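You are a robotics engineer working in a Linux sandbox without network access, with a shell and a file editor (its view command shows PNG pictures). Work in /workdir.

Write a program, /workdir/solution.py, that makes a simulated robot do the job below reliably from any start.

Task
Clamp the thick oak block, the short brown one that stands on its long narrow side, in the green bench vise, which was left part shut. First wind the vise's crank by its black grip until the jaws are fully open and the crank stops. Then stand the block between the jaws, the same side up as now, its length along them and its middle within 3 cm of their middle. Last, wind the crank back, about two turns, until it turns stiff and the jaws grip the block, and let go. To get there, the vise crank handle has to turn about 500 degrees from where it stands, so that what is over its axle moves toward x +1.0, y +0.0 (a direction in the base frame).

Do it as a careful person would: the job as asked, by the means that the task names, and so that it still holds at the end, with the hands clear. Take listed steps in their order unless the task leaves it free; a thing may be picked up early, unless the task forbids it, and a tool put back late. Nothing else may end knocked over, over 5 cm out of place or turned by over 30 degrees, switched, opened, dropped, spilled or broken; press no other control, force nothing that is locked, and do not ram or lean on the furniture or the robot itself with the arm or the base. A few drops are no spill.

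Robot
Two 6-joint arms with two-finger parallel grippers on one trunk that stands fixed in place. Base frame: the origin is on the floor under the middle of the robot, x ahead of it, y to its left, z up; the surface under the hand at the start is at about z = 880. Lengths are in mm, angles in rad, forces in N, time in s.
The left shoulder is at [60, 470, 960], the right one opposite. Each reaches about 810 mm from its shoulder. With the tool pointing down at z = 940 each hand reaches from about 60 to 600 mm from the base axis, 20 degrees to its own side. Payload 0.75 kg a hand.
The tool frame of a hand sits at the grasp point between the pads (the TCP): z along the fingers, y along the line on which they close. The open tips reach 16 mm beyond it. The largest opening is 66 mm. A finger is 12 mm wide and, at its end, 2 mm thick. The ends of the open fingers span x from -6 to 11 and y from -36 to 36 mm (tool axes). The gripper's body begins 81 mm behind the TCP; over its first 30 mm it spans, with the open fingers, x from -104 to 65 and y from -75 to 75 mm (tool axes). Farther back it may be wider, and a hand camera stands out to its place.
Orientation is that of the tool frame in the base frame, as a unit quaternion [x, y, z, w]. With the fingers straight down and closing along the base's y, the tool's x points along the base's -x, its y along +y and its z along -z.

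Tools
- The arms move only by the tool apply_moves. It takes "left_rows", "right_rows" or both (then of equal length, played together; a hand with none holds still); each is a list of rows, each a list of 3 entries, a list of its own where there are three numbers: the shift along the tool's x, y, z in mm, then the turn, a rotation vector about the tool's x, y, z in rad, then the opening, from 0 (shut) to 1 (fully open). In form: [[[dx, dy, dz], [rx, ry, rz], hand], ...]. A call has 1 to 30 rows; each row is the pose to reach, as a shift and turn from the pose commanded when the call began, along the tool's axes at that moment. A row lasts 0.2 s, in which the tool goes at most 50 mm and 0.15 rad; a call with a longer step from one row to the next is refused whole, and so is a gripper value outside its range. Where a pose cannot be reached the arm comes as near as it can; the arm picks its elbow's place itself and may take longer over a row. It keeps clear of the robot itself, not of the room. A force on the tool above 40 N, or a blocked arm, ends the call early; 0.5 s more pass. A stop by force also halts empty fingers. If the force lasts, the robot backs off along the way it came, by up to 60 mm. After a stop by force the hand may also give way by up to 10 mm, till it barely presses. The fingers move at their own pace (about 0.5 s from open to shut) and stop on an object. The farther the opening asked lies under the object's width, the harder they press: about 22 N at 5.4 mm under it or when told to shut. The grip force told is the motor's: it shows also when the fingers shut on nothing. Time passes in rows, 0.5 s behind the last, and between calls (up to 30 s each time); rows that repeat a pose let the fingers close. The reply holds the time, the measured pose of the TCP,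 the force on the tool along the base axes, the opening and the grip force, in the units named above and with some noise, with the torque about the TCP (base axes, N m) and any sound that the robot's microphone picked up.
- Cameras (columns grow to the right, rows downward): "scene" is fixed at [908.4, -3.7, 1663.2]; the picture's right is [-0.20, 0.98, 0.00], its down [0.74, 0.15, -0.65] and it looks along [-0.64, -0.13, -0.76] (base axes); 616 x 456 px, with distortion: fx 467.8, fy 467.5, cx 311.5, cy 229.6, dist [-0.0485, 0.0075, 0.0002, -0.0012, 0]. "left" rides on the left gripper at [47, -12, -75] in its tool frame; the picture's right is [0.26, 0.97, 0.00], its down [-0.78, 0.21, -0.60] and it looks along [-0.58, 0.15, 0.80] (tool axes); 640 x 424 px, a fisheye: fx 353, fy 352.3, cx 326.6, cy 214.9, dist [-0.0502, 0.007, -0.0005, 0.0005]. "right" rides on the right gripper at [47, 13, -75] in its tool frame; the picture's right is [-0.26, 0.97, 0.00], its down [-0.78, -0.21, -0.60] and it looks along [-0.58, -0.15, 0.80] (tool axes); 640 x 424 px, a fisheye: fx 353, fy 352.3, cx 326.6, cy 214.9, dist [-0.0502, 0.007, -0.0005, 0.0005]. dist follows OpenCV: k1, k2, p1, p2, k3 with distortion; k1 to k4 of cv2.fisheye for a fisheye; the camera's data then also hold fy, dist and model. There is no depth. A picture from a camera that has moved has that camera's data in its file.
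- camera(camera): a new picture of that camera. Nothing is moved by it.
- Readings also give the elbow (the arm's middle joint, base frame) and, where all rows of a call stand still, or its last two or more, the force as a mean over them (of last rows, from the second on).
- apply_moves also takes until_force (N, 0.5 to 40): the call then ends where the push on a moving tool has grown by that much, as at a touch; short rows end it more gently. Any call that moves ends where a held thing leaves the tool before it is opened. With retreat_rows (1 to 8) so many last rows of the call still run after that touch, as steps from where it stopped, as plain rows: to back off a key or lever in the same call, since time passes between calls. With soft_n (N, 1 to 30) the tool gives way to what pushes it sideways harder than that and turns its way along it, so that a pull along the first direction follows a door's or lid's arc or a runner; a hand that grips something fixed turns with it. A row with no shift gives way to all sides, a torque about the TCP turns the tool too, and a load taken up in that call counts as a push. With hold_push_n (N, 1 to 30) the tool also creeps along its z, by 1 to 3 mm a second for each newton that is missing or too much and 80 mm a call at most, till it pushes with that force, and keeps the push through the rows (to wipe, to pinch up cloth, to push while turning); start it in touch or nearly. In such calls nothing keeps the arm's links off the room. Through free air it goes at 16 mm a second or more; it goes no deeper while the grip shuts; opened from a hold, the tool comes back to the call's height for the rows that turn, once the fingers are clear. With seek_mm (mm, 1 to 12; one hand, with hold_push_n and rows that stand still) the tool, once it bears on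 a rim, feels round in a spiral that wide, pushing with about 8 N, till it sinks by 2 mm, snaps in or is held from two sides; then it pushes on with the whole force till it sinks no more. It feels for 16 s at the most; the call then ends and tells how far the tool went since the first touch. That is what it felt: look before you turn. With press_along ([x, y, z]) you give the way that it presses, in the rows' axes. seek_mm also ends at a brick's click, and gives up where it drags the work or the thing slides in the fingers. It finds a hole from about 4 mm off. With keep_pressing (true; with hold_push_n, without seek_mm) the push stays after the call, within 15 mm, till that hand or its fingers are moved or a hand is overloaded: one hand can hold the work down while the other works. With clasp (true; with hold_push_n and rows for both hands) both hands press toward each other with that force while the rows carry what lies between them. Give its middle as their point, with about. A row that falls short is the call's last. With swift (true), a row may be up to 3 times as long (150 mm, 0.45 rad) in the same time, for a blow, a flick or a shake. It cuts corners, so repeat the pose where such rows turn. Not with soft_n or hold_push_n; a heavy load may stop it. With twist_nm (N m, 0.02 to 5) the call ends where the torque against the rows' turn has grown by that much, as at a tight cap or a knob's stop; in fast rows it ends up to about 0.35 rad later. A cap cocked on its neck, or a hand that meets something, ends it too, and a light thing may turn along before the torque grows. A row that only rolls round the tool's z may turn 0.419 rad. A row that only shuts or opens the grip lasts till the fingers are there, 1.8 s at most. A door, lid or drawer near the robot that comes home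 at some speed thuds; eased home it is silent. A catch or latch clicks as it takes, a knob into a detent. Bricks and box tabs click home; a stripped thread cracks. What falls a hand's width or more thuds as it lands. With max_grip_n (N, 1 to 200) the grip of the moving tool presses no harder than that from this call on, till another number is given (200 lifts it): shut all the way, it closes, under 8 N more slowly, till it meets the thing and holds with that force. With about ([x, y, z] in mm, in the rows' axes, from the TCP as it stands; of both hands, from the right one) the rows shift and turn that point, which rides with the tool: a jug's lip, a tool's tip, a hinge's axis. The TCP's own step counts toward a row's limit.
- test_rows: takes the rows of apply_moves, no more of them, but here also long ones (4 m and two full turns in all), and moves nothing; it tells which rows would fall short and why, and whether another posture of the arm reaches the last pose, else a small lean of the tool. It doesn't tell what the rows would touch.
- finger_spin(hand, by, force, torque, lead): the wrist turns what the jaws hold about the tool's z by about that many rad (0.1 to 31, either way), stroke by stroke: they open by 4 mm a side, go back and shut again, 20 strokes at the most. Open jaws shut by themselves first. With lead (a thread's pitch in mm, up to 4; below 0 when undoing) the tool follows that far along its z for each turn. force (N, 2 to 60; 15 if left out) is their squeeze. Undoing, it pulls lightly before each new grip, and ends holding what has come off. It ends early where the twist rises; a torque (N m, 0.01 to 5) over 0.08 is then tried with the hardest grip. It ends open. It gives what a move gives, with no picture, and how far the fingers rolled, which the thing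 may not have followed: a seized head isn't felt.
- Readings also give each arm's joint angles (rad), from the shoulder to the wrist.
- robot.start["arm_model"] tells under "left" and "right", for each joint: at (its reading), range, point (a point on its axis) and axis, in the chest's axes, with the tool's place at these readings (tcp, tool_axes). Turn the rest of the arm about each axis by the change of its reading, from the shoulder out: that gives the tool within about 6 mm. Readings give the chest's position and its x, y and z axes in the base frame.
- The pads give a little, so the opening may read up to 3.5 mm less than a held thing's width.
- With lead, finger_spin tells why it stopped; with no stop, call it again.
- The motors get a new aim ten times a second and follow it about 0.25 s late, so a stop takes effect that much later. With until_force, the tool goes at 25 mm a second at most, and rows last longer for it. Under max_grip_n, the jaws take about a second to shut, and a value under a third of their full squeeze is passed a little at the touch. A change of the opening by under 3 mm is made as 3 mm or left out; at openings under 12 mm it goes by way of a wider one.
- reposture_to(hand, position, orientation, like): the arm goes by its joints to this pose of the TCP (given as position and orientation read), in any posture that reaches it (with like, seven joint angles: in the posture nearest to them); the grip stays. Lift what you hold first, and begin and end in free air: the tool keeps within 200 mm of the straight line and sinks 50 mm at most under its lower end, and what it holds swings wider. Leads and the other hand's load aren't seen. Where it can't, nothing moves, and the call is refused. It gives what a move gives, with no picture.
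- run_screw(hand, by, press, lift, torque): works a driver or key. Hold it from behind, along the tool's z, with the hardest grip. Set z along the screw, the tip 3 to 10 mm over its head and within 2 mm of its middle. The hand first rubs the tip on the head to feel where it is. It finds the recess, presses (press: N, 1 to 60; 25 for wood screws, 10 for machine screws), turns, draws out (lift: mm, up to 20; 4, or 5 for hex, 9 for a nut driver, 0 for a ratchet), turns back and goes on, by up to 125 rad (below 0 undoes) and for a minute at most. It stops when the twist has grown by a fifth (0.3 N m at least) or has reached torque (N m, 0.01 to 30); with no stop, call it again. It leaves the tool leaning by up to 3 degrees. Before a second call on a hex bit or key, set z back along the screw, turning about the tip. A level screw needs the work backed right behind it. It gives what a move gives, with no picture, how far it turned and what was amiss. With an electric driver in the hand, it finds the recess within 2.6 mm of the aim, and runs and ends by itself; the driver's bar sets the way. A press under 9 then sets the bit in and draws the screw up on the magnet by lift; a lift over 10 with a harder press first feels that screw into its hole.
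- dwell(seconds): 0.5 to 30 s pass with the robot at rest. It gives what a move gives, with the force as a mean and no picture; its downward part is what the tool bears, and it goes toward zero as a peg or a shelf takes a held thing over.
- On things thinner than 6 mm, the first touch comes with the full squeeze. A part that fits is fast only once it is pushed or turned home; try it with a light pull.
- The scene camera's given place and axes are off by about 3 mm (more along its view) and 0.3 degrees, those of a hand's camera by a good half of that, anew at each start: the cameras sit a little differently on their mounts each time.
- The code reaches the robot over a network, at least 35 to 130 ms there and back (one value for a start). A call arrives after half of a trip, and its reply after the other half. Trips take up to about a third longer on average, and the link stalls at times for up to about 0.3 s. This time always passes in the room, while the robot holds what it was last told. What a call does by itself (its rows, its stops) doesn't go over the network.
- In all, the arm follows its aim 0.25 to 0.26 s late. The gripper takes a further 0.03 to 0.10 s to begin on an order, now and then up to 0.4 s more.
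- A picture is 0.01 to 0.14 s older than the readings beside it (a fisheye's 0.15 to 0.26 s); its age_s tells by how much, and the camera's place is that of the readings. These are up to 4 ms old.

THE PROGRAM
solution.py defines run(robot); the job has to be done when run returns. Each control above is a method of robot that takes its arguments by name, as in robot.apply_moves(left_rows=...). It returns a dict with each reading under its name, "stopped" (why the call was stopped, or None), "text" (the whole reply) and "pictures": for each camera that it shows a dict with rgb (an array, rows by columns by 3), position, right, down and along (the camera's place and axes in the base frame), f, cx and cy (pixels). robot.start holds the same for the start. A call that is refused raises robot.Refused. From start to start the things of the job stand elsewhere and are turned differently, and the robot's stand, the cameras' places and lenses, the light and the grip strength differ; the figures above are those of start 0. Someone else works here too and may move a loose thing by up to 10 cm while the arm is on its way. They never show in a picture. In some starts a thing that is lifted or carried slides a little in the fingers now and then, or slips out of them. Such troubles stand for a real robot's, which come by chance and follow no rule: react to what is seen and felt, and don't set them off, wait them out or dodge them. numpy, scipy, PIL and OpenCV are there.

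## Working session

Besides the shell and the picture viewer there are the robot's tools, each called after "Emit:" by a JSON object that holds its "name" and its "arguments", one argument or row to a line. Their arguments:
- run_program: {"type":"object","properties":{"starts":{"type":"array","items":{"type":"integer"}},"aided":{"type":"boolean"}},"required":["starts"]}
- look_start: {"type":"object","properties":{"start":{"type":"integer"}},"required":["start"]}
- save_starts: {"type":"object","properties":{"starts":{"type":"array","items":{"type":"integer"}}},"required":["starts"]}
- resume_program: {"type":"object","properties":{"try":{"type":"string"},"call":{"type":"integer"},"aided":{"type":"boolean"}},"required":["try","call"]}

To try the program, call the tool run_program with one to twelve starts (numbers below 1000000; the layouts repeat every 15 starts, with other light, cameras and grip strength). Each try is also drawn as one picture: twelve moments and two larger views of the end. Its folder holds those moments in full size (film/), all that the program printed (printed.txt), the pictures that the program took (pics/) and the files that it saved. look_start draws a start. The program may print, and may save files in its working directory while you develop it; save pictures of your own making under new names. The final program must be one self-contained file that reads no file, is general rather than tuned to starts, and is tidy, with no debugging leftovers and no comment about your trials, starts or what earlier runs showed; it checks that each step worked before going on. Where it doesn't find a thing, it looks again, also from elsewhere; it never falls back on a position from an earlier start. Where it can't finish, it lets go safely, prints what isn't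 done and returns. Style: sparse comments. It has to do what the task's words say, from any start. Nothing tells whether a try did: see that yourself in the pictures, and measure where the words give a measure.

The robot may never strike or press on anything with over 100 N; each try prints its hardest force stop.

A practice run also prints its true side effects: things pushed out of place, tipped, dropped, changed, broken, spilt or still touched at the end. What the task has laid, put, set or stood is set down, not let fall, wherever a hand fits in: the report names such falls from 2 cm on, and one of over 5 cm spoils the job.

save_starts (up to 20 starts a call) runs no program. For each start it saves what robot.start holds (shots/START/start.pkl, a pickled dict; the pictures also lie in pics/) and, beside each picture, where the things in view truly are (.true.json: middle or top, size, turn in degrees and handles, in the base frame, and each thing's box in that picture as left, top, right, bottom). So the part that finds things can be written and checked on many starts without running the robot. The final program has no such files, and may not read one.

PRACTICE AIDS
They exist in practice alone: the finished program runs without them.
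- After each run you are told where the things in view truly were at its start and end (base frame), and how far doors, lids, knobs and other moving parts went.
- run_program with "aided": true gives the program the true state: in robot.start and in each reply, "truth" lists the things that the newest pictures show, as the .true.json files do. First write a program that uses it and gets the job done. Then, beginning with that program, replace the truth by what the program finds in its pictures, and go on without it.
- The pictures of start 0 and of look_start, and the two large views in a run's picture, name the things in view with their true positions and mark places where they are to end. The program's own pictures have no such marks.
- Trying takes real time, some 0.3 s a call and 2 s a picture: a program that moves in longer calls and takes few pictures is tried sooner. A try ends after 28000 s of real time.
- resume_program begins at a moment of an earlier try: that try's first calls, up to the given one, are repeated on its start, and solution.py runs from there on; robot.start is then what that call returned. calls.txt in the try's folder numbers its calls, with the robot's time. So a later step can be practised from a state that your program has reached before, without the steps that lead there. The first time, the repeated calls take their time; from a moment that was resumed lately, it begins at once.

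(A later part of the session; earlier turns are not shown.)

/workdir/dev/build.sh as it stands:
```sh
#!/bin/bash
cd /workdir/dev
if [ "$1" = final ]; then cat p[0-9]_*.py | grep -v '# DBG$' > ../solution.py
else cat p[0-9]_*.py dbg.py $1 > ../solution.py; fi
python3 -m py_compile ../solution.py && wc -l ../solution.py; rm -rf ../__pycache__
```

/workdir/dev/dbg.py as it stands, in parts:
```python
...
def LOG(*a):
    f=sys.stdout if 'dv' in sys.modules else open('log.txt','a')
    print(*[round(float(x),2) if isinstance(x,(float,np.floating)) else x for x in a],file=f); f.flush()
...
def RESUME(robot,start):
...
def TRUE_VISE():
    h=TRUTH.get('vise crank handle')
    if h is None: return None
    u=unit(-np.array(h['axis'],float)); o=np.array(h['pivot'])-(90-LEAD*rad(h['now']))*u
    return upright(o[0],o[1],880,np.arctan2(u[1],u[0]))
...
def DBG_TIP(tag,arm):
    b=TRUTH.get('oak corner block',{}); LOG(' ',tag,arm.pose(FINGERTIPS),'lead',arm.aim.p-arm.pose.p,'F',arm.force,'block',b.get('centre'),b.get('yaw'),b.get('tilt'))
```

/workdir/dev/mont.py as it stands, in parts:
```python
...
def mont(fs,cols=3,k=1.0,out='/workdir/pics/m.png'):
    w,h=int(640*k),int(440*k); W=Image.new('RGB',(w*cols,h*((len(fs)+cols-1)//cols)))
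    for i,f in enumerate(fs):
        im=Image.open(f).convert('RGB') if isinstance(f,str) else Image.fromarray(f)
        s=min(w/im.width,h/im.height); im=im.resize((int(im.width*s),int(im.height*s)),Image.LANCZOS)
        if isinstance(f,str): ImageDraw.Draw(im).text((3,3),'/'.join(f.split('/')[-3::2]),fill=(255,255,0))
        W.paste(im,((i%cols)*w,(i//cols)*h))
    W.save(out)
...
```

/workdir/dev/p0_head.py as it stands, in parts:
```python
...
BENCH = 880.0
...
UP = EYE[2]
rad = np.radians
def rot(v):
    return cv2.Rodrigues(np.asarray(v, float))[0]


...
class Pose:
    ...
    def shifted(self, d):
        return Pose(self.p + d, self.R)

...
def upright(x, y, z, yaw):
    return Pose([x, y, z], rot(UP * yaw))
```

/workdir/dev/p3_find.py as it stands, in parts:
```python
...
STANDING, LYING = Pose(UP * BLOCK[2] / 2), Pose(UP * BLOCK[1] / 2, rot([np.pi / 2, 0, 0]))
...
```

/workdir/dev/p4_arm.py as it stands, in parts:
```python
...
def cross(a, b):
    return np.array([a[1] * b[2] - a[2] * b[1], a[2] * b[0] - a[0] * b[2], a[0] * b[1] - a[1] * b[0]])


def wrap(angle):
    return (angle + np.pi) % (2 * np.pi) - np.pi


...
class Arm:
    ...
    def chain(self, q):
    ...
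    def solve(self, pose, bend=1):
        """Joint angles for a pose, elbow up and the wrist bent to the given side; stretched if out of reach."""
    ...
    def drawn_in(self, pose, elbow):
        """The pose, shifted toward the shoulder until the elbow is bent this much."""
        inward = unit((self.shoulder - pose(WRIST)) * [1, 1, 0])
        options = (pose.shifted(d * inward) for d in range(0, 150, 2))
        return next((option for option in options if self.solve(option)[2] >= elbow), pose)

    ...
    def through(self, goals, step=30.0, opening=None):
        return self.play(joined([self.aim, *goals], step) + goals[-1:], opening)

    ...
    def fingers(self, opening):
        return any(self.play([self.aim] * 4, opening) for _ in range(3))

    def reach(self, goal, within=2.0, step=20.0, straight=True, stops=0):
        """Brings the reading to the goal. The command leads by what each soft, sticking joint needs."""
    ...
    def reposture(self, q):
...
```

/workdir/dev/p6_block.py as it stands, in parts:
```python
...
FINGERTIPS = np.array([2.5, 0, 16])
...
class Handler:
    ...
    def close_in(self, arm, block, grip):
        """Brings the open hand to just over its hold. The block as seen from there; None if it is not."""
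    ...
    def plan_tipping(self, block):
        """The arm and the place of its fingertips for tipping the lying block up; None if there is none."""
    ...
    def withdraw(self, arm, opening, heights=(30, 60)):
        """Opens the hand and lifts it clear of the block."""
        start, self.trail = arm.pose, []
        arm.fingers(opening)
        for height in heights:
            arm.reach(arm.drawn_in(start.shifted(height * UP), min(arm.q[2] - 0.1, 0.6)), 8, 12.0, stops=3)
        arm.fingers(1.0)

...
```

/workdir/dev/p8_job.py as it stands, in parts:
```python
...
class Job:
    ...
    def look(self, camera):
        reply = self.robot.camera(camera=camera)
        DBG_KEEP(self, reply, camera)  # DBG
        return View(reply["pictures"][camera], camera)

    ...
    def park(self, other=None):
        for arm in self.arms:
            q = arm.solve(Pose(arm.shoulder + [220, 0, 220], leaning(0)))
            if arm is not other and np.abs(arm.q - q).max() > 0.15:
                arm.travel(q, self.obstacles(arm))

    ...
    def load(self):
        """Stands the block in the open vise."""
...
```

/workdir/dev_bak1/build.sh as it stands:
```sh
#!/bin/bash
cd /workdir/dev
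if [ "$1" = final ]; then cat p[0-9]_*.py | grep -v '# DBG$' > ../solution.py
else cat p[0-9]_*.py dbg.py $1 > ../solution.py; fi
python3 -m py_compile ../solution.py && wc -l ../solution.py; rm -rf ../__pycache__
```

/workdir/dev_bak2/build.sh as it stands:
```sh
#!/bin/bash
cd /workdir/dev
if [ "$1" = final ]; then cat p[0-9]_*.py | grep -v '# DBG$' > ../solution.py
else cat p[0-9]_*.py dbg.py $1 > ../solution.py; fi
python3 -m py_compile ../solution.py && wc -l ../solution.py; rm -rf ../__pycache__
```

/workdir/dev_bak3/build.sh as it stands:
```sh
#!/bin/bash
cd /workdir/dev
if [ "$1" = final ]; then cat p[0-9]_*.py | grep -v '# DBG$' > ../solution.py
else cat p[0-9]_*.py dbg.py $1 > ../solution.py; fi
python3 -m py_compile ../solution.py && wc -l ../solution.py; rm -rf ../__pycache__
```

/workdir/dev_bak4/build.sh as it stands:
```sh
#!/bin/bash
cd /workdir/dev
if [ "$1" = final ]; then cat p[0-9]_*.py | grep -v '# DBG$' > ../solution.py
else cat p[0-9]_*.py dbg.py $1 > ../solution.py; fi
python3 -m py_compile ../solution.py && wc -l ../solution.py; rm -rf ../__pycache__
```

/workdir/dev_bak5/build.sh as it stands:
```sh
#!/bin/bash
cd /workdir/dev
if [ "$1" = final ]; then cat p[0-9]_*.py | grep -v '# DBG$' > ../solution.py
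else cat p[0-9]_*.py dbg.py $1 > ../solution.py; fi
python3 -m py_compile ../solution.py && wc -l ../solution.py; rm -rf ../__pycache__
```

```bash
cd /workdir/dev; cat > t32.py <<'E'
from dv import *
class Rb: pass
np.set_printoptions(precision=1,linewidth=200)
run=sys.argv[1]; s=int(run.split('start')[1]); st,T=load(s if s<40 or s==44 else s%15); rb=Rb(); rb.start=st; j=Job(rb)
R=pickle.load(open('/workdir/runs/%s/rec.pkl'%run,'rb')); a,b=map(int,sys.argv[2:4]); q0=None
for i,r in list(enumerate(R))[a:b]:
    arm=j.arms[r['side']=='right']; P=Pose(*r['pose']); q=arm.solve(P,np.sign(r['q'][4])); q0=q if q0 is None else q0
    pose,pts,ax=arm.chain(q); lever=np.array([np.cross(x,P(FINGERTIPS)-p)[2] for x,p in zip(ax,pts)])
    print(i,P(FINGERTIPS),'q-q0',1000*(q-q0),'qa-q',1000*wrap(r['qa']-q),'F',np.array(r['f']))
print('lever z',lever,q)
E
python3 t32.py 022_start44 12 28; python3 t32.py 020_start3 5 22
```

```text
12 [634.8 305.6 918.4] q-q0 [0. 0. 0. 0. 0. 0.] qa-q [-4.1 22.9 10.1  2.9  3.4  0.9] F [-11.2   3.9   4.5]
13 [634.8 305.9 918.4] q-q0 [ 1.3 -1.2  5.1 -7.9 -3.4 -6.2] qa-q [-1.  25.8 10.5 12.   8.3  5.6] F [ 2.4 -4.4 10. ]
14 [634.8 306.  918.6] q-q0 [  2.1  -2.    7.2 -11.9  -4.1   8.1] qa-q [ 4.3 29.4  8.7 25.1 13.8 -4. ] F [-4.1  4.7  8.8]
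15 [634.7 306.  918.5] q-q0 [  2.5  -0.4   4.6 -12.1  -1.   13.8] qa-q [ 4.  33.2 18.7 21.8  0.7 -1.1] F [ 2.  -1.6 15.2]
16 [635.1 305.9 918.2] q-q0 [  1.6  -1.1   6.6 -10.7  -5.5   9.8] qa-q [ 4.8 39.5 23.7 16.8 -4.6 11.5] F [ 5.  -6.4 22.3]
17 [635.3 306.1 918.2] q-q0 [  2.5  -5.1  17.2 -19.7 -15.5  20.2] qa-q [ 4.  49.3 19.7 22.  -4.4  9.7] F [ 7.9 -7.1 24.8]
18 [636.1 305.7 918.4] q-q0 [  2.4  -5.5  18.4 -22.  -20.6  25.8] qa-q [ 4.  55.8 24.7 20.7 -8.9 12.6] F [ 2.  -4.4 26.6]
19 [637.6 305.2 918.3] q-q0 [  2.8  -5.1  21.1 -29.  -30.3  31.8] qa-q [ 3.7 61.6 27.9 23.8 -8.6 15.1] F [ 5.1 -6.5 29.9]
20 [638.8 303.8 918.4] q-q0 [  4.9  -5.9  25.9 -37.4 -41.5  43.2] qa-q [ 1.5 68.9 28.6 28.4 -6.7 12.1] F [ 6.4 -6.7 31.1]
21 [641.7 299.5 918.8] q-q0 [  9.1  10.   -4.  -33.8 -31.   42.3] qa-q [ 2.6 73.4 20.  30.3 -0.   4.6] F [-22.2  10.3  22.1]
22 [646.2 292.4 917.4] q-q0 [ 15.6  33.9 -41.9 -30.  -25.9  36.8] qa-q [ 1.3 70.8 17.7 31.8 12.8  1.2] F [-17.1   7.9  19.5]
23 [644.1 284.1 896.9] q-q0 [ 24.8  80.1 -71.5  -6.  -12.7  23.3] qa-q [-2.7 46.8  5.1 13.3 18.2  5.4] F [-10.6   5.1  11.8]
24 [641.9 283.1 880.7] q-q0 [  26.4  124.3 -110.3   12.6   22.2   14.3] qa-q [ 0.7 26.  -0.5  0.1  2.9  4.3] F [-25.7  12.4   6.3]
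25 [645.8 280.6 880.6] q-q0 [  28.5  151.9 -161.3   14.7   48.2    4.3] qa-q [ 3.5 22.9  3.5  3.3 -2.4  3.5] F [-24.5  14.    6.5]
26 [649.1 278.3 880.5] q-q0 [  28.8  173.2 -202.2   21.2   65.6   -7.4] qa-q [ 7.9 27.9 -5.9  2.1  2.2  3.5] F [-26.2  14.9   5.9]
27 [652.5 274.4 880.4] q-q0 [  32.3  200.9 -254.7   25.3   89.6  -18.9] qa-q [ 9.2 28.3 -7.7  3.4  1.8  2.1] F [-24.8  17.1   3.9]
lever z [  -0.  -612.2 -340.8 -119.5  -23.9   -0.1] [ 0.5  0.9  0.8 -0.6  1.2  1.3]
5 [ 512.6 -334.6  913.5] q-q0 [0. 0. 0. 0. 0. 0.] qa-q [ 0.4 -0.4  7.5  3.6 -8.6 -7.5] F [ 2.5 -1.4  7.6]
6 [ 513.2 -334.2  913.1] q-q0 [-1.5 -1.5  5.9  8.2 -9.7 -5.6] qa-q [  2.    7.3   9.9  -1.4 -12.1  -8.4] F [ 6.2 -1.7 14.6]
7 [ 514.2 -333.7  913.4] q-q0 [ -1.8  -2.3   7.5  12.9 -16.2  -9.5] qa-q [  2.3  14.5  16.2  -2.9 -18.8 -11.2] F [ 3.3 -2.5 18.5]
8 [ 515.  -332.9  913.3] q-q0 [ -2.2  -6.3  17.   22.  -32.  -22.1] qa-q [  2.7  25.1  14.4  -8.6 -16.1  -5.3] F [ 2.9 -3.  24.3]
9 [ 516.  -332.3  913.2] q-q0 [ -2.6  -6.8  19.8  27.7 -40.2 -25. ] qa-q [  3.   32.5  19.  -10.7 -20.8  -9.1] F [ 1.6 -4.  28.7]
10 [ 516.2 -332.2  913. ] q-q0 [ -3.3 -11.5  29.7  34.2 -54.  -34.6] qa-q [  3.8  44.1  16.2 -13.7 -20.   -6.4] F [ 1.  -4.6 30.9]
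11 [ 517.4 -331.4  913.1] q-q0 [ -3.9 -12.8  34.   42.6 -64.5 -39.7] qa-q [  4.3  52.7  18.7 -18.4 -22.3  -8.1] F [-1.6 -4.9 36.5]
12 [ 517.3 -331.3  913.1] q-q0 [ -5.6 -13.8  37.3  48.8 -67.4 -47.5] qa-q [ -5.2  50.8  19.1 -23.5 -15.9 -11.7] F [-2.1 -2.8 34.6]
13 [ 517.1 -331.3  913.1] q-q0 [ -8.6 -12.7  37.1  56.5 -63.8 -57.6] qa-q [-13.6  47.   22.7 -30.1 -15.8 -12.8] F [ 0.6  1.6 32.3]
14 [ 517.  -331.4  913.1] q-q0 [-10.5 -13.8  40.3  62.7 -66.3 -65.5] qa-q [-23.   45.5  22.6 -35.3  -9.6 -16.2] F [ 1.6  5.3 29.8]
15 [ 517.  -331.5  913.1] q-q0 [-13.6 -13.1  41.2  70.7 -65.2 -76.6] qa-q [-31.3  42.3  24.6 -42.5  -6.8 -16.2] F [ 3.3  8.9 27.3]
16 [ 517.  -333.1  913.2] q-q0 [-19.4 -13.7  43.1  76.8 -63.7 -85.2] qa-q [-37.   40.6  25.2 -47.8  -4.3 -18.7] F [ 4.9 11.6 29.8]
17 [ 516.9 -363.8  901.6] q-q0 [ -72.9   -2.9   55.3   41.2  -56.6 -112.5] qa-q [  5.1  27.7  15.4 -11.6  -7.3  -2.5] F [ 2.7 -0.3  7.4]
18 [ 511.7 -367.   884.8] q-q0 [ -74.8   24.7   66.1   29.5  -57.6 -124.4] qa-q [-4.5 -1.8  6.6  0.8 -2.2 -1.6] F [ 3.4 -0.3  3.8]
19 [ 511.7 -371.8  884.3] q-q0 [ -85.8   24.5   68.3   30.5  -55.6 -133.9] qa-q [-5.  -3.3  6.1  0.3  0.2 -3. ] F [3.3 1.1 2.8]
20 [ 511.5 -377.1  883.5] q-q0 [ -98.1   25.9   69.    31.2  -50.9 -146. ] qa-q [-4.3 -6.3  7.   0.1 -0.1 -1.8] F [3.5 0.4 2.8]
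21 [ 510.9 -381.9  883. ] q-q0 [-109.2   24.5   73.1   32.3  -49.2 -157.8] qa-q [-4.8 -6.3  4.  -0.7  2.7 -0.8] F [3.3 1.6 1.4]
lever z [   0.  -452.7 -288.8   69.9   -4.1    0.9] [ 0.   0.4  1.7  0.4  1.  -0.1]
```

```bash
cd /workdir/dev; cat > t33.py <<'E'
from dv import *
run=sys.argv[1]; ims=[]
for n in map(int,sys.argv[2:]):
    f=glob.glob('/workdir/runs/%s/k%03d_*.pkl'%(run,n))[0]; k=pickle.load(open(f,'rb')); cam=f[:-4].split('_')[-1]
    im=k['reply']['pictures'][cam]['rgb']
    ims.append(np.ascontiguousarray(im[40:260,160:480]) if cam!='scene' else im)
mont(ims,3,0.8)
E
python3 t33.py 023_start44 7 8 9 18 20 21
```

```text
(no output)
```

View /workdir/pics/m.png

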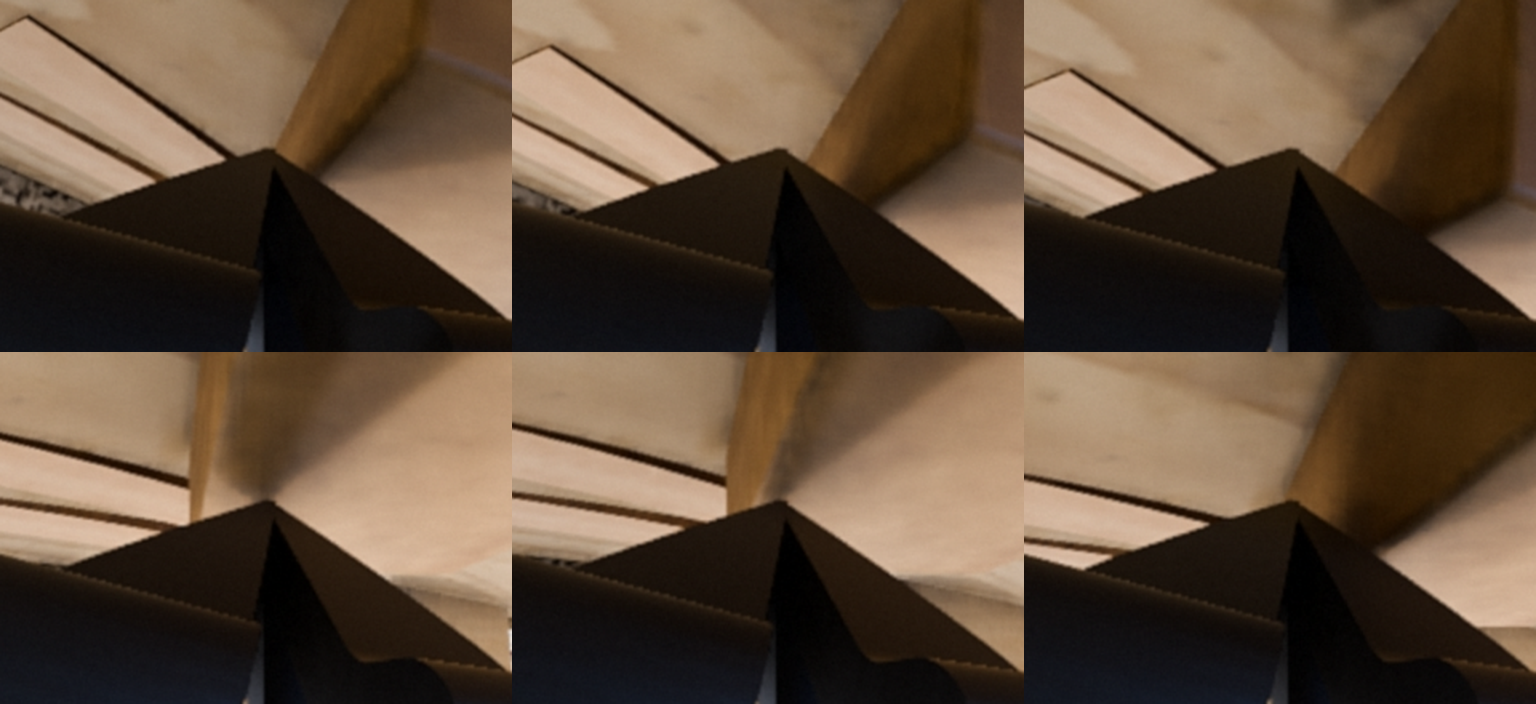

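```bash
cd /workdir/dev; cat >> dbg.py <<'E'
def SYNC(job):
    for a in job.arms: a.reposture(a.solve(a.pose.shifted(10*UP),np.sign(a.q[4])))
E
cat > x8.py <<'E'
def run(robot):
    job=RESUME(robot,44); job.look('scene'); job.vise=TRUE_VISE(); job.angle=rad(2); h=job.handler; SYNC(job)
    arm=job.arms[0]; h.left_at=np.array([643,305,1010.])
    for d,press in ((13,24),(16,28),(11,28)):
        job.park(); job.look('scene'); b=TRUTH['oak corner block']; LOG(b)
        if b['tilt']<45: break
        block=upright(*b['centre'][:2],BENCH,rad(b['yaw']))*LYING
        if (h.left_at-block.p)@block.R[:,2]>0: block=Pose(block.p,rot(UP*np.pi)@block.R)
        out=-block.R[:,2]; h.left_at=block.p+80*out
        _,grip=h.plan_tipping(block); grip=grip.shifted([0,0,d-7])
        seen=h.close_in(arm,block,grip)
        arm.fingers(0.0); arm.reach((seen*grip).shifted(12*UP),3,10.0,stops=1); DBG_TIP('above',arm)
        rest,free=arm.force[2],arm.aim
        while arm.force[2]<rest+press and arm.aim.p[2]>free.p[2]-60 and arm.pose.p[2]>900:
            before=arm.pose.p[2]; arm.through([arm.aim.shifted(-6*UP)])
            if before-arm.pose.p[2]>2: free,touch=arm.aim,arm.pose
            DBG_TIP('down',arm)
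        job.look('left'); start=arm.pose
        for k in range(20):
            if (arm.pose.p-start.p)@out>45 or arm.pose.p[2]<start.p[2]-28: break
            arm.through([arm.aim.shifted(4*out)]); DBG_TIP('draw',arm); job.look('left')
        arm.through([arm.aim.shifted(10*out+(free.p[2]-arm.aim.p[2])*UP)])
        arm.reach(arm.drawn_in(arm.pose.shifted(12*out+10*UP),0.28),8,12.0,stops=2); h.withdraw(arm,0.0,(35,80)); DBG_TIP('end',arm)
E
./build.sh x8.py
```

```text
1567 ../solution.py
```

Emit:
{"name": "resume_program", "arguments": {
  "try": "022_start44",
  "call": 111,
  "aided": true
}}

```text
start 44: the program ran to its end; ended at 340 s after 121 calls; force stops 0; side effects: vise block tipped; vise block was dropped, not set down; oak corner block was let fall 8 cm into its place; picture: runs/024_start44/film.png
truly, at the start (base frame, mm): vise crank handle middle [366.0, 211.0, 925.0], turned to 500.0 degrees (shut 0.0, open 2880.0); oak corner block middle [668.0, 282.0, 922.0], turned 45.0 degrees; vise jaws top [476.0, 118.0, 960.0], turned -135.0 degrees; vise sliding jaw middle [456.0, 138.0, 960.0], slid to 8.3 (shut 0.0, open 48.0)
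truly, at the end (base frame, mm): vise crank handle middle [368.0, 225.0, 959.0], turned to 1.8 degrees (shut 0.0, open 2880.0); oak corner block middle [653.0, 360.0, 899.0], turned 16.0 degrees; cedar shim middle [799.0, 219.0, 883.0], turned 43.0 degrees; vise sliding jaw middle [450.0, 144.0, 960.0], slid to 0.0 (shut 0.0, open 48.0); cedar shim middle [834.0, 184.0, 883.0], turned 48.0 degrees; countertop sample middle [940.0, 49.0, 940.0], turned -135.0 degrees
truly, parts that move: vise crank handle turns from 0 (shut) to 2880 (open) degrees: 500 at the start, 1.8 to 500 on the way, 1.8 at the end; vise sliding jaw slides from 0 (shut) to 48 (open) mm: 8.3 at the start, 0 to 8.3 on the way, 0 at the end
```

```bash
cd /workdir/runs/024_start44; cut -c1-150 log.txt; ls k* | tr '\n' ' '
```

```text
reposture [-0.1 -0.4  1.5  0.   2.  -0. ] [-0.1 -0.4  1.5  0.   2.  -0. ] None
reposture [-0.  -0.4  1.5  0.   2.  -0. ] [-0.  -0.4  1.5  0.   2.  -0. ] None
{'name': 'oak corner block', 'centre': [646.0, 355.0, 899.0], 'size': [140.0, 38.0, 85.0], 'yaw': 30.0, 'tilt': 90, 'foot_top_z': [880.0, 918.0]}
plan merit,side,tilt,turn,lean,share,ease,gap 0.14 left 32 5 -40 180.0 0.25 32.42
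  block 3 left s 50.6 m 0.51 c 1.77 n 131 wood 1.00 [638.2 357.2 889.2] [  27.8 -109.5 -109. ] true [646.0, 355.0, 899.0] 30.0
  block 4 left s 64.6 m 0.48 c 1.82 n 180 wood 1.00 [642.  362.5 890.7] [  29.7 -108.3 -107.4] true [646.0, 355.0, 899.0] 30.0
  above [632.2 320.9 921. ] lead [1.4 0.2 7.9] F [-20.1  10.7  -1.8] block [646.0, 355.0, 899.0] 30.0 90
  down [633.  321.  918.7] lead [0.6 0.1 4.2] F [-7.5  2.6  5.6] block [646.0, 355.0, 899.0] 30.0 90
  down [634.5 321.2 918.2] lead [-0.7 -0.  -1.2] F [ 8.2 -6.3 11.8] block [646.0, 355.0, 899.0] 30.0 90
  down [636.  321.4 918.3] lead [-2.1 -0.2 -7.2] F [ 9.9 -7.2 17.5] block [646.0, 355.0, 899.0] 30.0 90
  down [637.  321.2 918.3] lead [ -2.9  -0.  -13.1] F [ 8.9 -7.7 18.7] block [646.0, 355.0, 899.0] 30.0 90
  down [637.6 321.3 918.3] lead [ -3.4  -0.1 -19.1] F [ 7.2 -5.9 22.1] block [646.0, 355.0, 899.0] 30.0 90
  down [639.2 321.1 918.3] lead [ -4.8  -0.  -25. ] F [ 4.  -5.6 24.1] block [646.0, 355.0, 899.0] 30.0 90
  draw [639.9 320.7 918.5] lead [ -3.5  -3.1 -25.2] F [-23.6  10.3  17.6] block [646.0, 355.0, 899.0] 30.0 90
  draw [642.6 319.8 918.3] lead [ -4.2  -5.6 -25. ] F [-22.9  11.4  16.3] block [646.0, 355.0, 899.0] 30.0 90
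  draw [645.4 316.  918.6] lead [ -5.   -5.2 -25.3] F [-20.6  11.6  16.1] block [647.0, 353.0, 903.0] 30.0 85
  draw [648.3 311.4 918.6] lead [ -5.8  -4.2 -25.3] F [-18.5  10.7  14.7] block [649.0, 350.0, 908.0] 30.0 77
  draw [650.5 307.6 918.2] lead [ -5.9  -3.9 -24.8] F [-15.8   9.2  14.6] block [651.0, 347.0, 912.0] 30.0 70
  draw [652.  302.2 916.2] lead [ -5.5  -2.  -22.9] F [-12.5   7.7  13. ] block [651.0, 347.0, 913.0] 30.0 69
  draw [644.6 296.6 886.5] lead [3.  0.2 6.5] F [-15.9   8.5   1.2] block [647.0, 355.0, 899.0] 27.0 90
  end [ 645.7  284.  1014.3] lead [-1.8  3.9 30.4] F [ 30.1 -17.5   7.3] block [647.0, 355.0, 899.0] 27.0 90
{'name': 'oak corner block', 'centre': [647.0, 355.0, 899.0], 'size': [140.0, 38.0, 85.0], 'yaw': 27.0, 'tilt': 90, 'foot_top_z': [880.0, 918.0]}
plan merit,side,tilt,turn,lean,share,ease,gap 0.17 left 32 10 -40 180.0 0.23 26.69
  block 14 left s 39.9 m 0.47 c 1.66 n 114 wood 1.00 [641.1 357.3 888.1] [  26.1 -111.  -110.1] true [647.0, 355.0, 899.0] 27.0
  block 15 left s 61.9 m 0.45 c 1.52 n 188 wood 1.00 [643.4 362.5 891. ] [  28.2 -109.4 -108.8] true [647.0, 355.0, 899.0] 27.0
  above [630.5 323.2 922.9] lead [2.9 1.7 8.4] F [-20.9  10.5  -1.6] block [647.0, 355.0, 899.0] 27.0 90
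  down [631.4 324.1 920.9] lead [2.  0.8 4.4] F [-3.7 -0.2  4.2] block [647.0, 355.0, 899.0] 27.0 90
  down [633.1 324.2 918.6] lead [0.5 0.7 0.8] F [ 6.6 -4.7  9.6] block [647.0, 355.0, 899.0] 27.0 90
  down [633.7 324.4 918.3] lead [-0.   0.6 -4.8] F [ 8.9 -7.8 15. ] block [647.0, 355.0, 899.0] 27.0 90
  down [634.9 324.  918.5] lead [ -1.1   1.  -11. ] F [ 4.  -5.  17.6] block [647.0, 355.0, 899.0] 27.0 90
  down [636.7 324.  918.6] lead [ -2.7   1.  -17. ] F [ 4.8 -6.7 20.1] block [647.0, 355.0, 899.0] 27.0 90
  down [637.1 324.1 918.5] lead [ -2.9   0.8 -22.9] F [ 7.1 -8.2 24.4] block [647.0, 355.0, 899.0] 27.0 90
  down [638.4 324.2 918.7] lead [ -4.1   0.7 -29. ] F [ 0.1 -4.  26.2] block [647.0, 355.0, 899.0] 27.0 90
  down [640.1 324.7 918.4] lead [ -5.6   0.2 -34.6] F [ 6.7 -8.1 30.4] block [647.0, 355.0, 899.0] 27.0 90
  draw [640.9 324.1 918.6] lead [ -4.6  -2.8 -34.9] F [-25.8  10.9  21.1] block [647.0, 355.0, 899.0] 27.0 90
  draw [642.5 323.3 918.5] lead [ -4.5  -5.5 -34.8] F [-25.5  12.5  20. ] block [647.0, 355.0, 899.0] 27.0 90
  draw [645.6 322.1 918.7] lead [ -5.8  -7.8 -34.9] F [-25.8  12.9  20.2] block [648.0, 355.0, 899.0] 27.0 90
  draw [649.  316.6 919.1] lead [ -7.3  -6.  -35.3] F [-21.1  12.1  20.2] block [649.0, 352.0, 905.0] 27.0 81
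  draw [651.3 312.1 918.8] lead [ -7.7  -5.  -35. ] F [-18.7  11.5  19.4] block [651.0, 348.0, 910.0] 27.0 74
  draw [653.  306.7 917.7] lead [ -7.6  -3.2 -33.9] F [-14.7   9.7  17.4] block [652.0, 346.0, 913.0] 27.0 69
  draw [645.2 297.6 881.7] lead [1.1 2.2 1.6] F [ 1.  -0.3  3.5] block [650.0, 353.0, 899.0] 25.0 90
  end [ 643.7  288.  1003.6] lead [-3.5  1.6 31.7] F [ 30.8 -19.4   6.1] block [650.0, 354.0, 899.0] 25.0 90
{'name': 'oak corner block', 'centre': [650.0, 354.0, 899.0], 'size': [140.0, 38.0, 85.0], 'yaw': 25.0, 'tilt': 90, 'foot_top_z': [880.0, 918.0]}
plan merit,side,tilt,turn,lean,share,ease,gap 0.2 left 32 10 -40 180.0 0.26 25.83
  block 25 left s 40.4 m 0.47 c 1.68 n 118 wood 1.00 [643.5 356.6 888.7] [  24.3 -111.7 -111.6] true [650.0, 354.0, 899.0] 25.0
  block 26 left s 57.1 m 0.44 c 1.54 n 181 wood 1.00 [645.6 360.6 891.1] [  25.9 -111.4 -109.9] true [650.0, 354.0, 899.0] 25.0
  above [633.3 318.  923.1] lead [0.5 1.  2.4] F [ 2.4 -2.2  4.5] block [650.0, 354.0, 899.0] 25.0 90
  down [633.8 317.7 918.5] lead [0.1 1.3 1.1] F [ 4.4 -3.9  8.3] block [650.0, 354.0, 899.0] 25.0 90
  down [635.1 317.7 918.3] lead [-1.1  1.3 -4.7] F [ 4.9 -4.5 12.5] block [650.0, 354.0, 899.0] 25.0 90
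  down [636.6 317.6 918.3] lead [ -2.4   1.4 -10.6] F [ 8.6 -8.4 17.6] block [650.0, 354.0, 899.0] 25.0 90
  down [637.4 317.8 918.5] lead [ -3.1   1.2 -16.7] F [ 7.2 -7.5 20.4] block [650.0, 354.0, 899.0] 25.0 90
  down [638.8 317.8 918.3] lead [ -4.4   1.2 -22.5] F [ 6.4 -7.1 23.5] block [650.0, 354.0, 899.0] 25.0 90
  down [640.  317.7 918.2] lead [ -5.4   1.3 -28.3] F [ 7.6 -7.9 26.1] block [650.0, 354.0, 899.0] 25.0 90
  down [640.6 317.9 918.2] lead [ -5.9   1.1 -34.3] F [ 1.7 -5.8 29.2] block [650.0, 354.0, 899.0] 25.0 90
  down [642.4 317.5 918.2] lead [ -7.5   1.5 -40.2] F [ 6.7 -8.6 31.9] block [650.0, 354.0, 899.0] 25.0 90
  down [643.9 315.3 918.5] lead [ -8.8   3.5 -46.4] F [ 3.  -6.4 35.5] block [651.0, 352.0, 902.0] 25.0 86
  draw [644.2 314.9 918.7] lead [ -7.4   0.3 -46.6] F [-23.2  10.8  27. ] block [651.0, 352.0, 902.0] 25.0 86
  draw [646.3 311.  919.1] lead [ -7.7   0.6 -47. ] F [-23.8  11.   24.7] block [652.0, 350.0, 907.0] 25.0 79
  draw [649.  304.4 917.9] lead [ -8.7   3.4 -45.8] F [-17.4   8.1  23.5] block [653.0, 347.0, 910.0] 25.0 73
  draw [643.3 300.1 881.1] lead [-2.2  4.2 -9.4] F [-8.   4.1 10.4] block [653.0, 360.0, 899.0] 16.0 90
  end [ 643.6  288.5 1005.4] lead [-2.4  1.  29.1] F [ 6.9 -4.2 -2.3] block [653.0, 360.0, 899.0] 16.0 90
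k001_scene.pkl k002_scene.pkl k003_left.pkl k004_left.pkl k005_left.pkl k006_left.pkl k007_left.pkl k008_left.pkl k009_left.pkl k010_left.pkl k011_left.pkl k012_left.pkl k013_scene.pkl k014_left.pkl k015_left.pkl k016_left.pkl k017_left.pkl k018_left.pkl k019_left.pkl k020_left.pkl k021_left.pkl k022_left.pkl k023_left.pkl k024_scene.pkl k025_left.pkl k026_left.pkl k027_left.pkl k028_left.pkl k029_left.pkl k030_left.pkl k031_left.pkl 
```

```bash
cd /workdir/dev; python3 t33.py 024_start44 16 18 19 20 21 22; python3 - <<'E'
from PIL import Image
im=Image.open('/workdir/pics/m.png'); im.resize((im.width*3//4,im.height*3//4)).save('/workdir/pics/m.png')
E
```

```text
(no output)
```

View /workdir/pics/m.png

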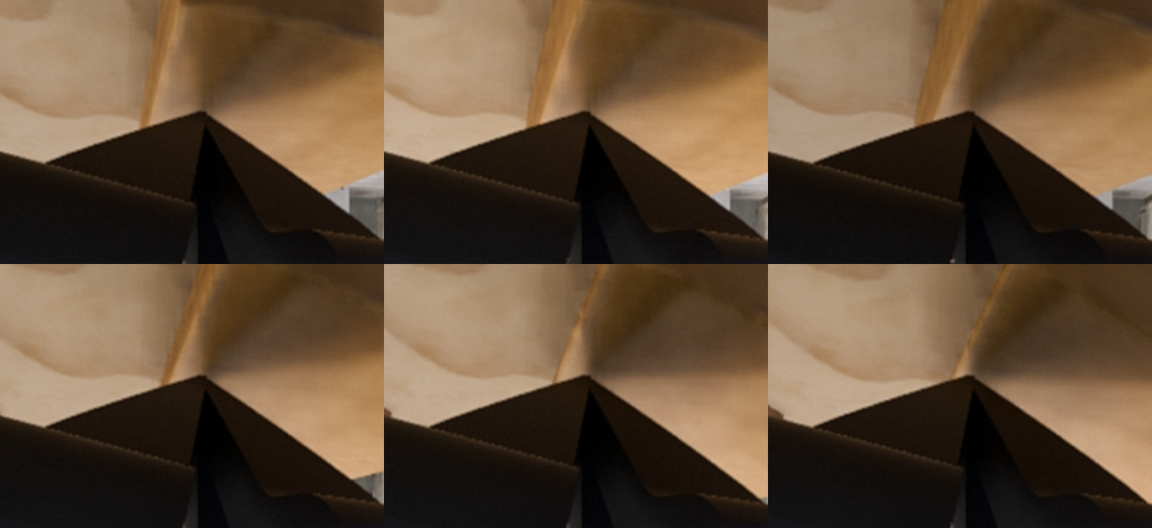

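```bash
cd /workdir/dev; cat > x8.py <<'E'
def run(robot):
    job=RESUME(robot,44); job.look('scene'); job.vise=TRUE_VISE(); job.angle=rad(2); h=job.handler; SYNC(job)
    arm=job.arms[0]; h.left_at=np.array([643,305,1010.])
    for d,press,step in ((15,24,10),(15,24,17),(15,24,26),(19,28,17)):
        job.park(); job.look('scene'); b=TRUTH['oak corner block']; LOG(b)
        if b['tilt']<45: break
        block=upright(*b['centre'][:2],BENCH,rad(b['yaw']))*LYING
        if (h.left_at-block.p)@block.R[:,2]>0: block=Pose(block.p,rot(UP*np.pi)@block.R)
        out=-block.R[:,2]; h.left_at=block.p+80*out
        _,grip=h.plan_tipping(block); grip=grip.shifted([0,0,d-7])
        seen=h.close_in(arm,block,grip)
        arm.fingers(0.0); arm.reach((seen*grip).shifted(12*UP),3,10.0,stops=1); DBG_TIP('above',arm)
        rest,free=max(arm.force[2],4),arm.aim
        while arm.force[2]<rest+press and arm.aim.p[2]>free.p[2]-50 and arm.pose.p[2]>900:
            before=arm.pose.p[2]; arm.through([arm.aim.shifted(-8*UP)])
            if before-arm.pose.p[2]>3: free,touch=arm.aim,arm.pose
            DBG_TIP('down',arm)
        job.look('left'); start=arm.pose
        arm.through([arm.aim.shifted(50*out)],step); DBG_TIP('draw',arm); job.look('left')
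        arm.through([arm.aim.shifted(25*out+(free.p[2]-10-arm.aim.p[2])*UP)],6.0); DBG_TIP('off',arm)
        h.withdraw(arm,0.0,(45,90)); DBG_TIP('end',arm)
E
./build.sh x8.py
```

```text
1565 ../solution.py
```

Emit:
{"name": "resume_program", "arguments": {
  "try": "022_start44",
  "call": 111,
  "aided": true
}}

```text
start 44: the program crashed; ended at 344 s after 99 calls; force stops 0; side effects: vise block tipped; vise block was dropped, not set down; picture: runs/025_start44/film.png
truly, at the start (base frame, mm): vise crank handle middle [366.0, 211.0, 925.0], turned to 500.0 degrees (shut 0.0, open 2880.0); oak corner block middle [668.0, 282.0, 922.0], turned 45.0 degrees; vise jaws top [476.0, 118.0, 960.0], turned -135.0 degrees; vise sliding jaw middle [456.0, 138.0, 960.0], slid to 8.3 (shut 0.0, open 48.0)
truly, at the end (base frame, mm): vise crank handle middle [368.0, 225.0, 959.0], turned to 1.8 degrees (shut 0.0, open 2880.0); oak corner block middle [686.0, 310.0, 899.0], turned 42.0 degrees; vise jaws top [470.0, 124.0, 960.0], turned -135.0 degrees; vise sliding jaw middle [450.0, 144.0, 960.0], slid to 0.0 (shut 0.0, open 48.0)
truly, parts that move: vise crank handle turns from 0 (shut) to 2880 (open) degrees: 500 at the start, 1.8 to 500 on the way, 1.8 at the end; vise sliding jaw slides from 0 (shut) to 48 (open) mm: 8.3 at the start, 0 to 8.3 on the way, 0 at the end
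Traceback (most recent call last):
  File "solution.py", line 1554, in run
    _,grip=h.plan_tipping(block); grip=grip.shifted([0,0,d-7])
    ^^^^^^
TypeError: cannot unpack non-iterable NoneType object
```

```bash
cd /workdir/runs/025_start44; cut -c1-150 log.txt | grep -v 'reposture\|  block'; ls k* | tr '\n' ' '
```

```text
{'name': 'oak corner block', 'centre': [646.0, 355.0, 899.0], 'size': [140.0, 38.0, 85.0], 'yaw': 30.0, 'tilt': 90, 'foot_top_z': [880.0, 918.0]}
plan merit,side,tilt,turn,lean,share,ease,gap 0.14 left 32 5 -40 180.0 0.25 32.42
  above [630.6 322.2 921.9] lead [ 3.6 -0.2 27.1] F [-3.6  0.7 -4.2] block [645.0, 355.0, 899.0] 29.0 90
  down [634.2 322.  923.2] lead [ 0.3  0.  17.9] F [13.9 -6.7  3. ] block [645.0, 355.0, 899.0] 29.0 90
  down [634.2 321.8 918.8] lead [ 0.4  0.1 14.3] F [10.3 -5.6  3.1] block [645.0, 355.0, 899.0] 29.0 90
  down [635.3 322.4 918.4] lead [-0.4 -0.4  6.9] F [14.6 -8.1 10.9] block [645.0, 355.0, 899.0] 29.0 90
  down [636.1 322.6 918.3] lead [-1.1 -0.6 -1. ] F [10.9 -8.1 12.8] block [645.0, 355.0, 899.0] 29.0 90
  down [637.8 322.  918.3] lead [-2.6 -0.1 -8.9] F [ 6.8 -5.5 15.5] block [645.0, 355.0, 899.0] 30.0 90
  down [639.  322.1 918.3] lead [ -3.6  -0.2 -16.8] F [ 8.5 -7.3 20.4] block [645.0, 355.0, 899.0] 30.0 90
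  down [639.7 322.2 918.4] lead [ -4.1  -0.3 -24.8] F [ 6.7 -7.1 24. ] block [645.0, 355.0, 899.0] 30.0 90
  down [641.4 322.1 918.5] lead [ -5.6  -0.2 -32.8] F [ 2.9 -4.  27.8] block [646.0, 355.0, 899.0] 30.0 90
  down [643.1 321.9 918.5] lead [ -7.1  -0.1 -40.7] F [ 4.1 -6.6 33.6] block [646.0, 355.0, 899.0] 30.0 90
  draw [659.3 284.5 880.6] lead [ 0.7 -5.9 -3.3] F [-24.9  13.7   7.3] block [646.0, 355.0, 899.0] 29.0 90
  off [671.9 259.5 915. ] lead [ 0.4 -2.5  8.2] F [-29.   17.1  -3.7] block [646.0, 355.0, 899.0] 29.0 90
  end [ 656.4  267.3 1008.3] lead [-2.4  3.5 34.1] F [ 25.  -16.3   2.7] block [646.0, 355.0, 899.0] 29.0 90
{'name': 'oak corner block', 'centre': [646.0, 355.0, 899.0], 'size': [140.0, 38.0, 85.0], 'yaw': 29.0, 'tilt': 90, 'foot_top_z': [880.0, 918.0]}
plan merit,side,tilt,turn,lean,share,ease,gap 0.15 left 0 0 -40 0.0 0.26 26.91
  above [657.2 340.1 926. ] lead [1.6 1.2 1.4] F [ 2.6 -1.9  5.4] block [646.0, 355.0, 899.0] 29.0 90
  down [658.2 339.9 917.6] lead [0.6 1.4 1.8] F [ 1.5 -2.7  5.4] block [646.0, 355.0, 899.0] 29.0 90
  down [660.2 340.9 916.7] lead [-1.2  0.4 -5.1] F [11.1 -7.1 13. ] block [646.0, 355.0, 899.0] 29.0 90
  down [661.  341.1 916.7] lead [ -1.9   0.2 -13. ] F [ 9.5 -6.5 16.1] block [646.0, 355.0, 899.0] 29.0 90
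  down [663.3 340.9 916.6] lead [ -4.    0.4 -20.7] F [ 4.6 -4.3 20.6] block [646.0, 355.0, 899.0] 29.0 90
  down [664.7 340.9 916.6] lead [ -5.3   0.3 -28.6] F [ 2.2 -3.2 24. ] block [646.0, 355.0, 899.0] 29.0 90
  down [667.3 340.8 916.6] lead [ -7.7   0.4 -36.4] F [ 6.7 -6.  28.7] block [646.0, 355.0, 899.0] 29.0 90
  down [668.4 340.8 916.7] lead [ -8.7   0.4 -44.4] F [ 2.6 -4.7 32.2] block [647.0, 355.0, 899.0] 29.0 90
  draw [694.6 316.9 916.3] lead [-10.7 -19.1 -43.9] F [-25.7  17.4  22.3] block [671.0, 332.0, 899.0] 31.0 90
  off [693.5 279.3 900.8] lead [ 1.6 -3.6  8.6] F [-28.5  15.7  -2.6] block [672.0, 329.0, 899.0] 31.0 90
  end [682.9 284.6 991.9] lead [-2.1  0.8 36.3] F [ 31.  -15.8   5.1] block [672.0, 329.0, 899.0] 31.0 90
{'name': 'oak corner block', 'centre': [672.0, 329.0, 899.0], 'size': [140.0, 38.0, 85.0], 'yaw': 31.0, 'tilt': 90, 'foot_top_z': [880.0, 918.0]}
plan merit,side,tilt,turn,lean,share,ease,gap -0.06 left 48 -5 -40 180.0 0.19 22.99
  above [646.1 289.2 920.6] lead [ 0.3 -0.2  4.3] F [ 3.7 -2.3  5.3] block [672.0, 329.0, 899.0] 31.0 90
  down [647.6 289.7 917.9] lead [-1.  -0.7 -0.9] F [ 9.2 -8.1 11.4] block [672.0, 329.0, 899.0] 31.0 90
  down [649.4 289.9 917.9] lead [-2.6 -0.9 -8.8] F [ 7.4 -6.  15. ] block [672.0, 329.0, 899.0] 31.0 90
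  down [651.2 289.6 918.1] lead [ -4.2  -0.6 -16.9] F [ 3.4 -2.9 17.5] block [672.0, 329.0, 899.0] 31.0 90
  down [653.4 289.3 917.9] lead [ -6.2  -0.4 -24.6] F [ 7.7 -6.  24.4] block [672.0, 329.0, 899.0] 31.0 90
  down [654.8 289.1 917.8] lead [ -7.4  -0.2 -32.4] F [ 4.  -4.6 26.5] block [672.0, 329.0, 899.0] 32.0 90
  down [656.3 288.9 918.1] lead [ -8.8   0.  -40.6] F [ 1.4 -3.7 30.9] block [673.0, 329.0, 899.0] 32.0 90
  draw [683.9 259.6 917.8] lead [-10.6 -13.3 -40.3] F [-25.3  17.9  19.1] block [686.0, 306.0, 900.0] 44.0 88
  off [682.6 228.  895.7] lead [ 2.3 -3.1 19.2] F [10.7 -5.8  0.7] block [687.0, 304.0, 899.0] 44.0 90
  end [661.7 241.2 990.5] lead [-1.3  0.6 23.2] F [-3.5  3.5 -4. ] block [686.0, 310.0, 899.0] 42.0 90
{'name': 'oak corner block', 'centre': [686.0, 310.0, 899.0], 'size': [140.0, 38.0, 85.0], 'yaw': 42.0, 'tilt': 90, 'foot_top_z': [880.0, 918.0]}
k001_scene.pkl k002_scene.pkl k003_left.pkl k004_left.pkl k005_left.pkl k006_left.pkl k007_scene.pkl k008_left.pkl k009_left.pkl k010_left.pkl k011_left.pkl k012_scene.pkl k013_left.pkl k014_left.pkl k015_left.pkl k016_left.pkl k017_left.pkl k018_scene.pkl 
```

```bash
cd /workdir/dev; sed -i 's/for d,press,step in .*/for d,press,step in ((11,24,17),(11,24,26),(11,14,26),(8,20,45),(12,14,8)):/' x8.py; sed -i 's/        _,grip=h.plan_tipping(block); /        plan=h.plan_tipping(block)\n        if plan is None: break\n        _,grip=plan; /; s/arm.aim.shifted(50\*out)\],step)/arm.aim.shifted(48*out)],step)/' x8.py; ./build.sh x8.py
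```

```text
1567 ../solution.py
```

Emit:
{"name": "resume_program", "arguments": {
  "try": "022_start44",
  "call": 111,
  "aided": true
}}

```text
start 44: the program ran to its end; ended at 395 s after 133 calls; force stops 0; side effects: vise block tipped; picture: runs/026_start44/film.png
truly, at the start (base frame, mm): vise crank handle middle [366.0, 211.0, 925.0], turned to 500.0 degrees (shut 0.0, open 2880.0); oak corner block middle [668.0, 282.0, 922.0], turned 45.0 degrees; vise jaws top [476.0, 118.0, 960.0], turned -135.0 degrees; vise sliding jaw middle [456.0, 138.0, 960.0], slid to 8.3 (shut 0.0, open 48.0)
truly, at the end (base frame, mm): vise crank handle middle [368.0, 225.0, 959.0], turned to 1.8 degrees (shut 0.0, open 2880.0); oak corner block middle [686.0, 367.0, 899.0], turned 5.0 degrees; vise jaws top [470.0, 124.0, 960.0], turned -135.0 degrees; cedar shim middle [799.0, 219.0, 883.0], turned 43.0 degrees; cedar shim middle [834.0, 184.0, 883.0], turned 48.0 degrees; vise sliding jaw middle [450.0, 144.0, 960.0], slid to 0.0 (shut 0.0, open 48.0); countertop sample middle [940.0, 49.0, 940.0], turned -135.0 degrees
truly, parts that move: vise crank handle turns from 0 (shut) to 2880 (open) degrees: 500 at the start, 1.8 to 500 on the way, 1.8 at the end; vise sliding jaw slides from 0 (shut) to 48 (open) mm: 8.3 at the start, 0 to 8.3 on the way, 0 at the end
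```

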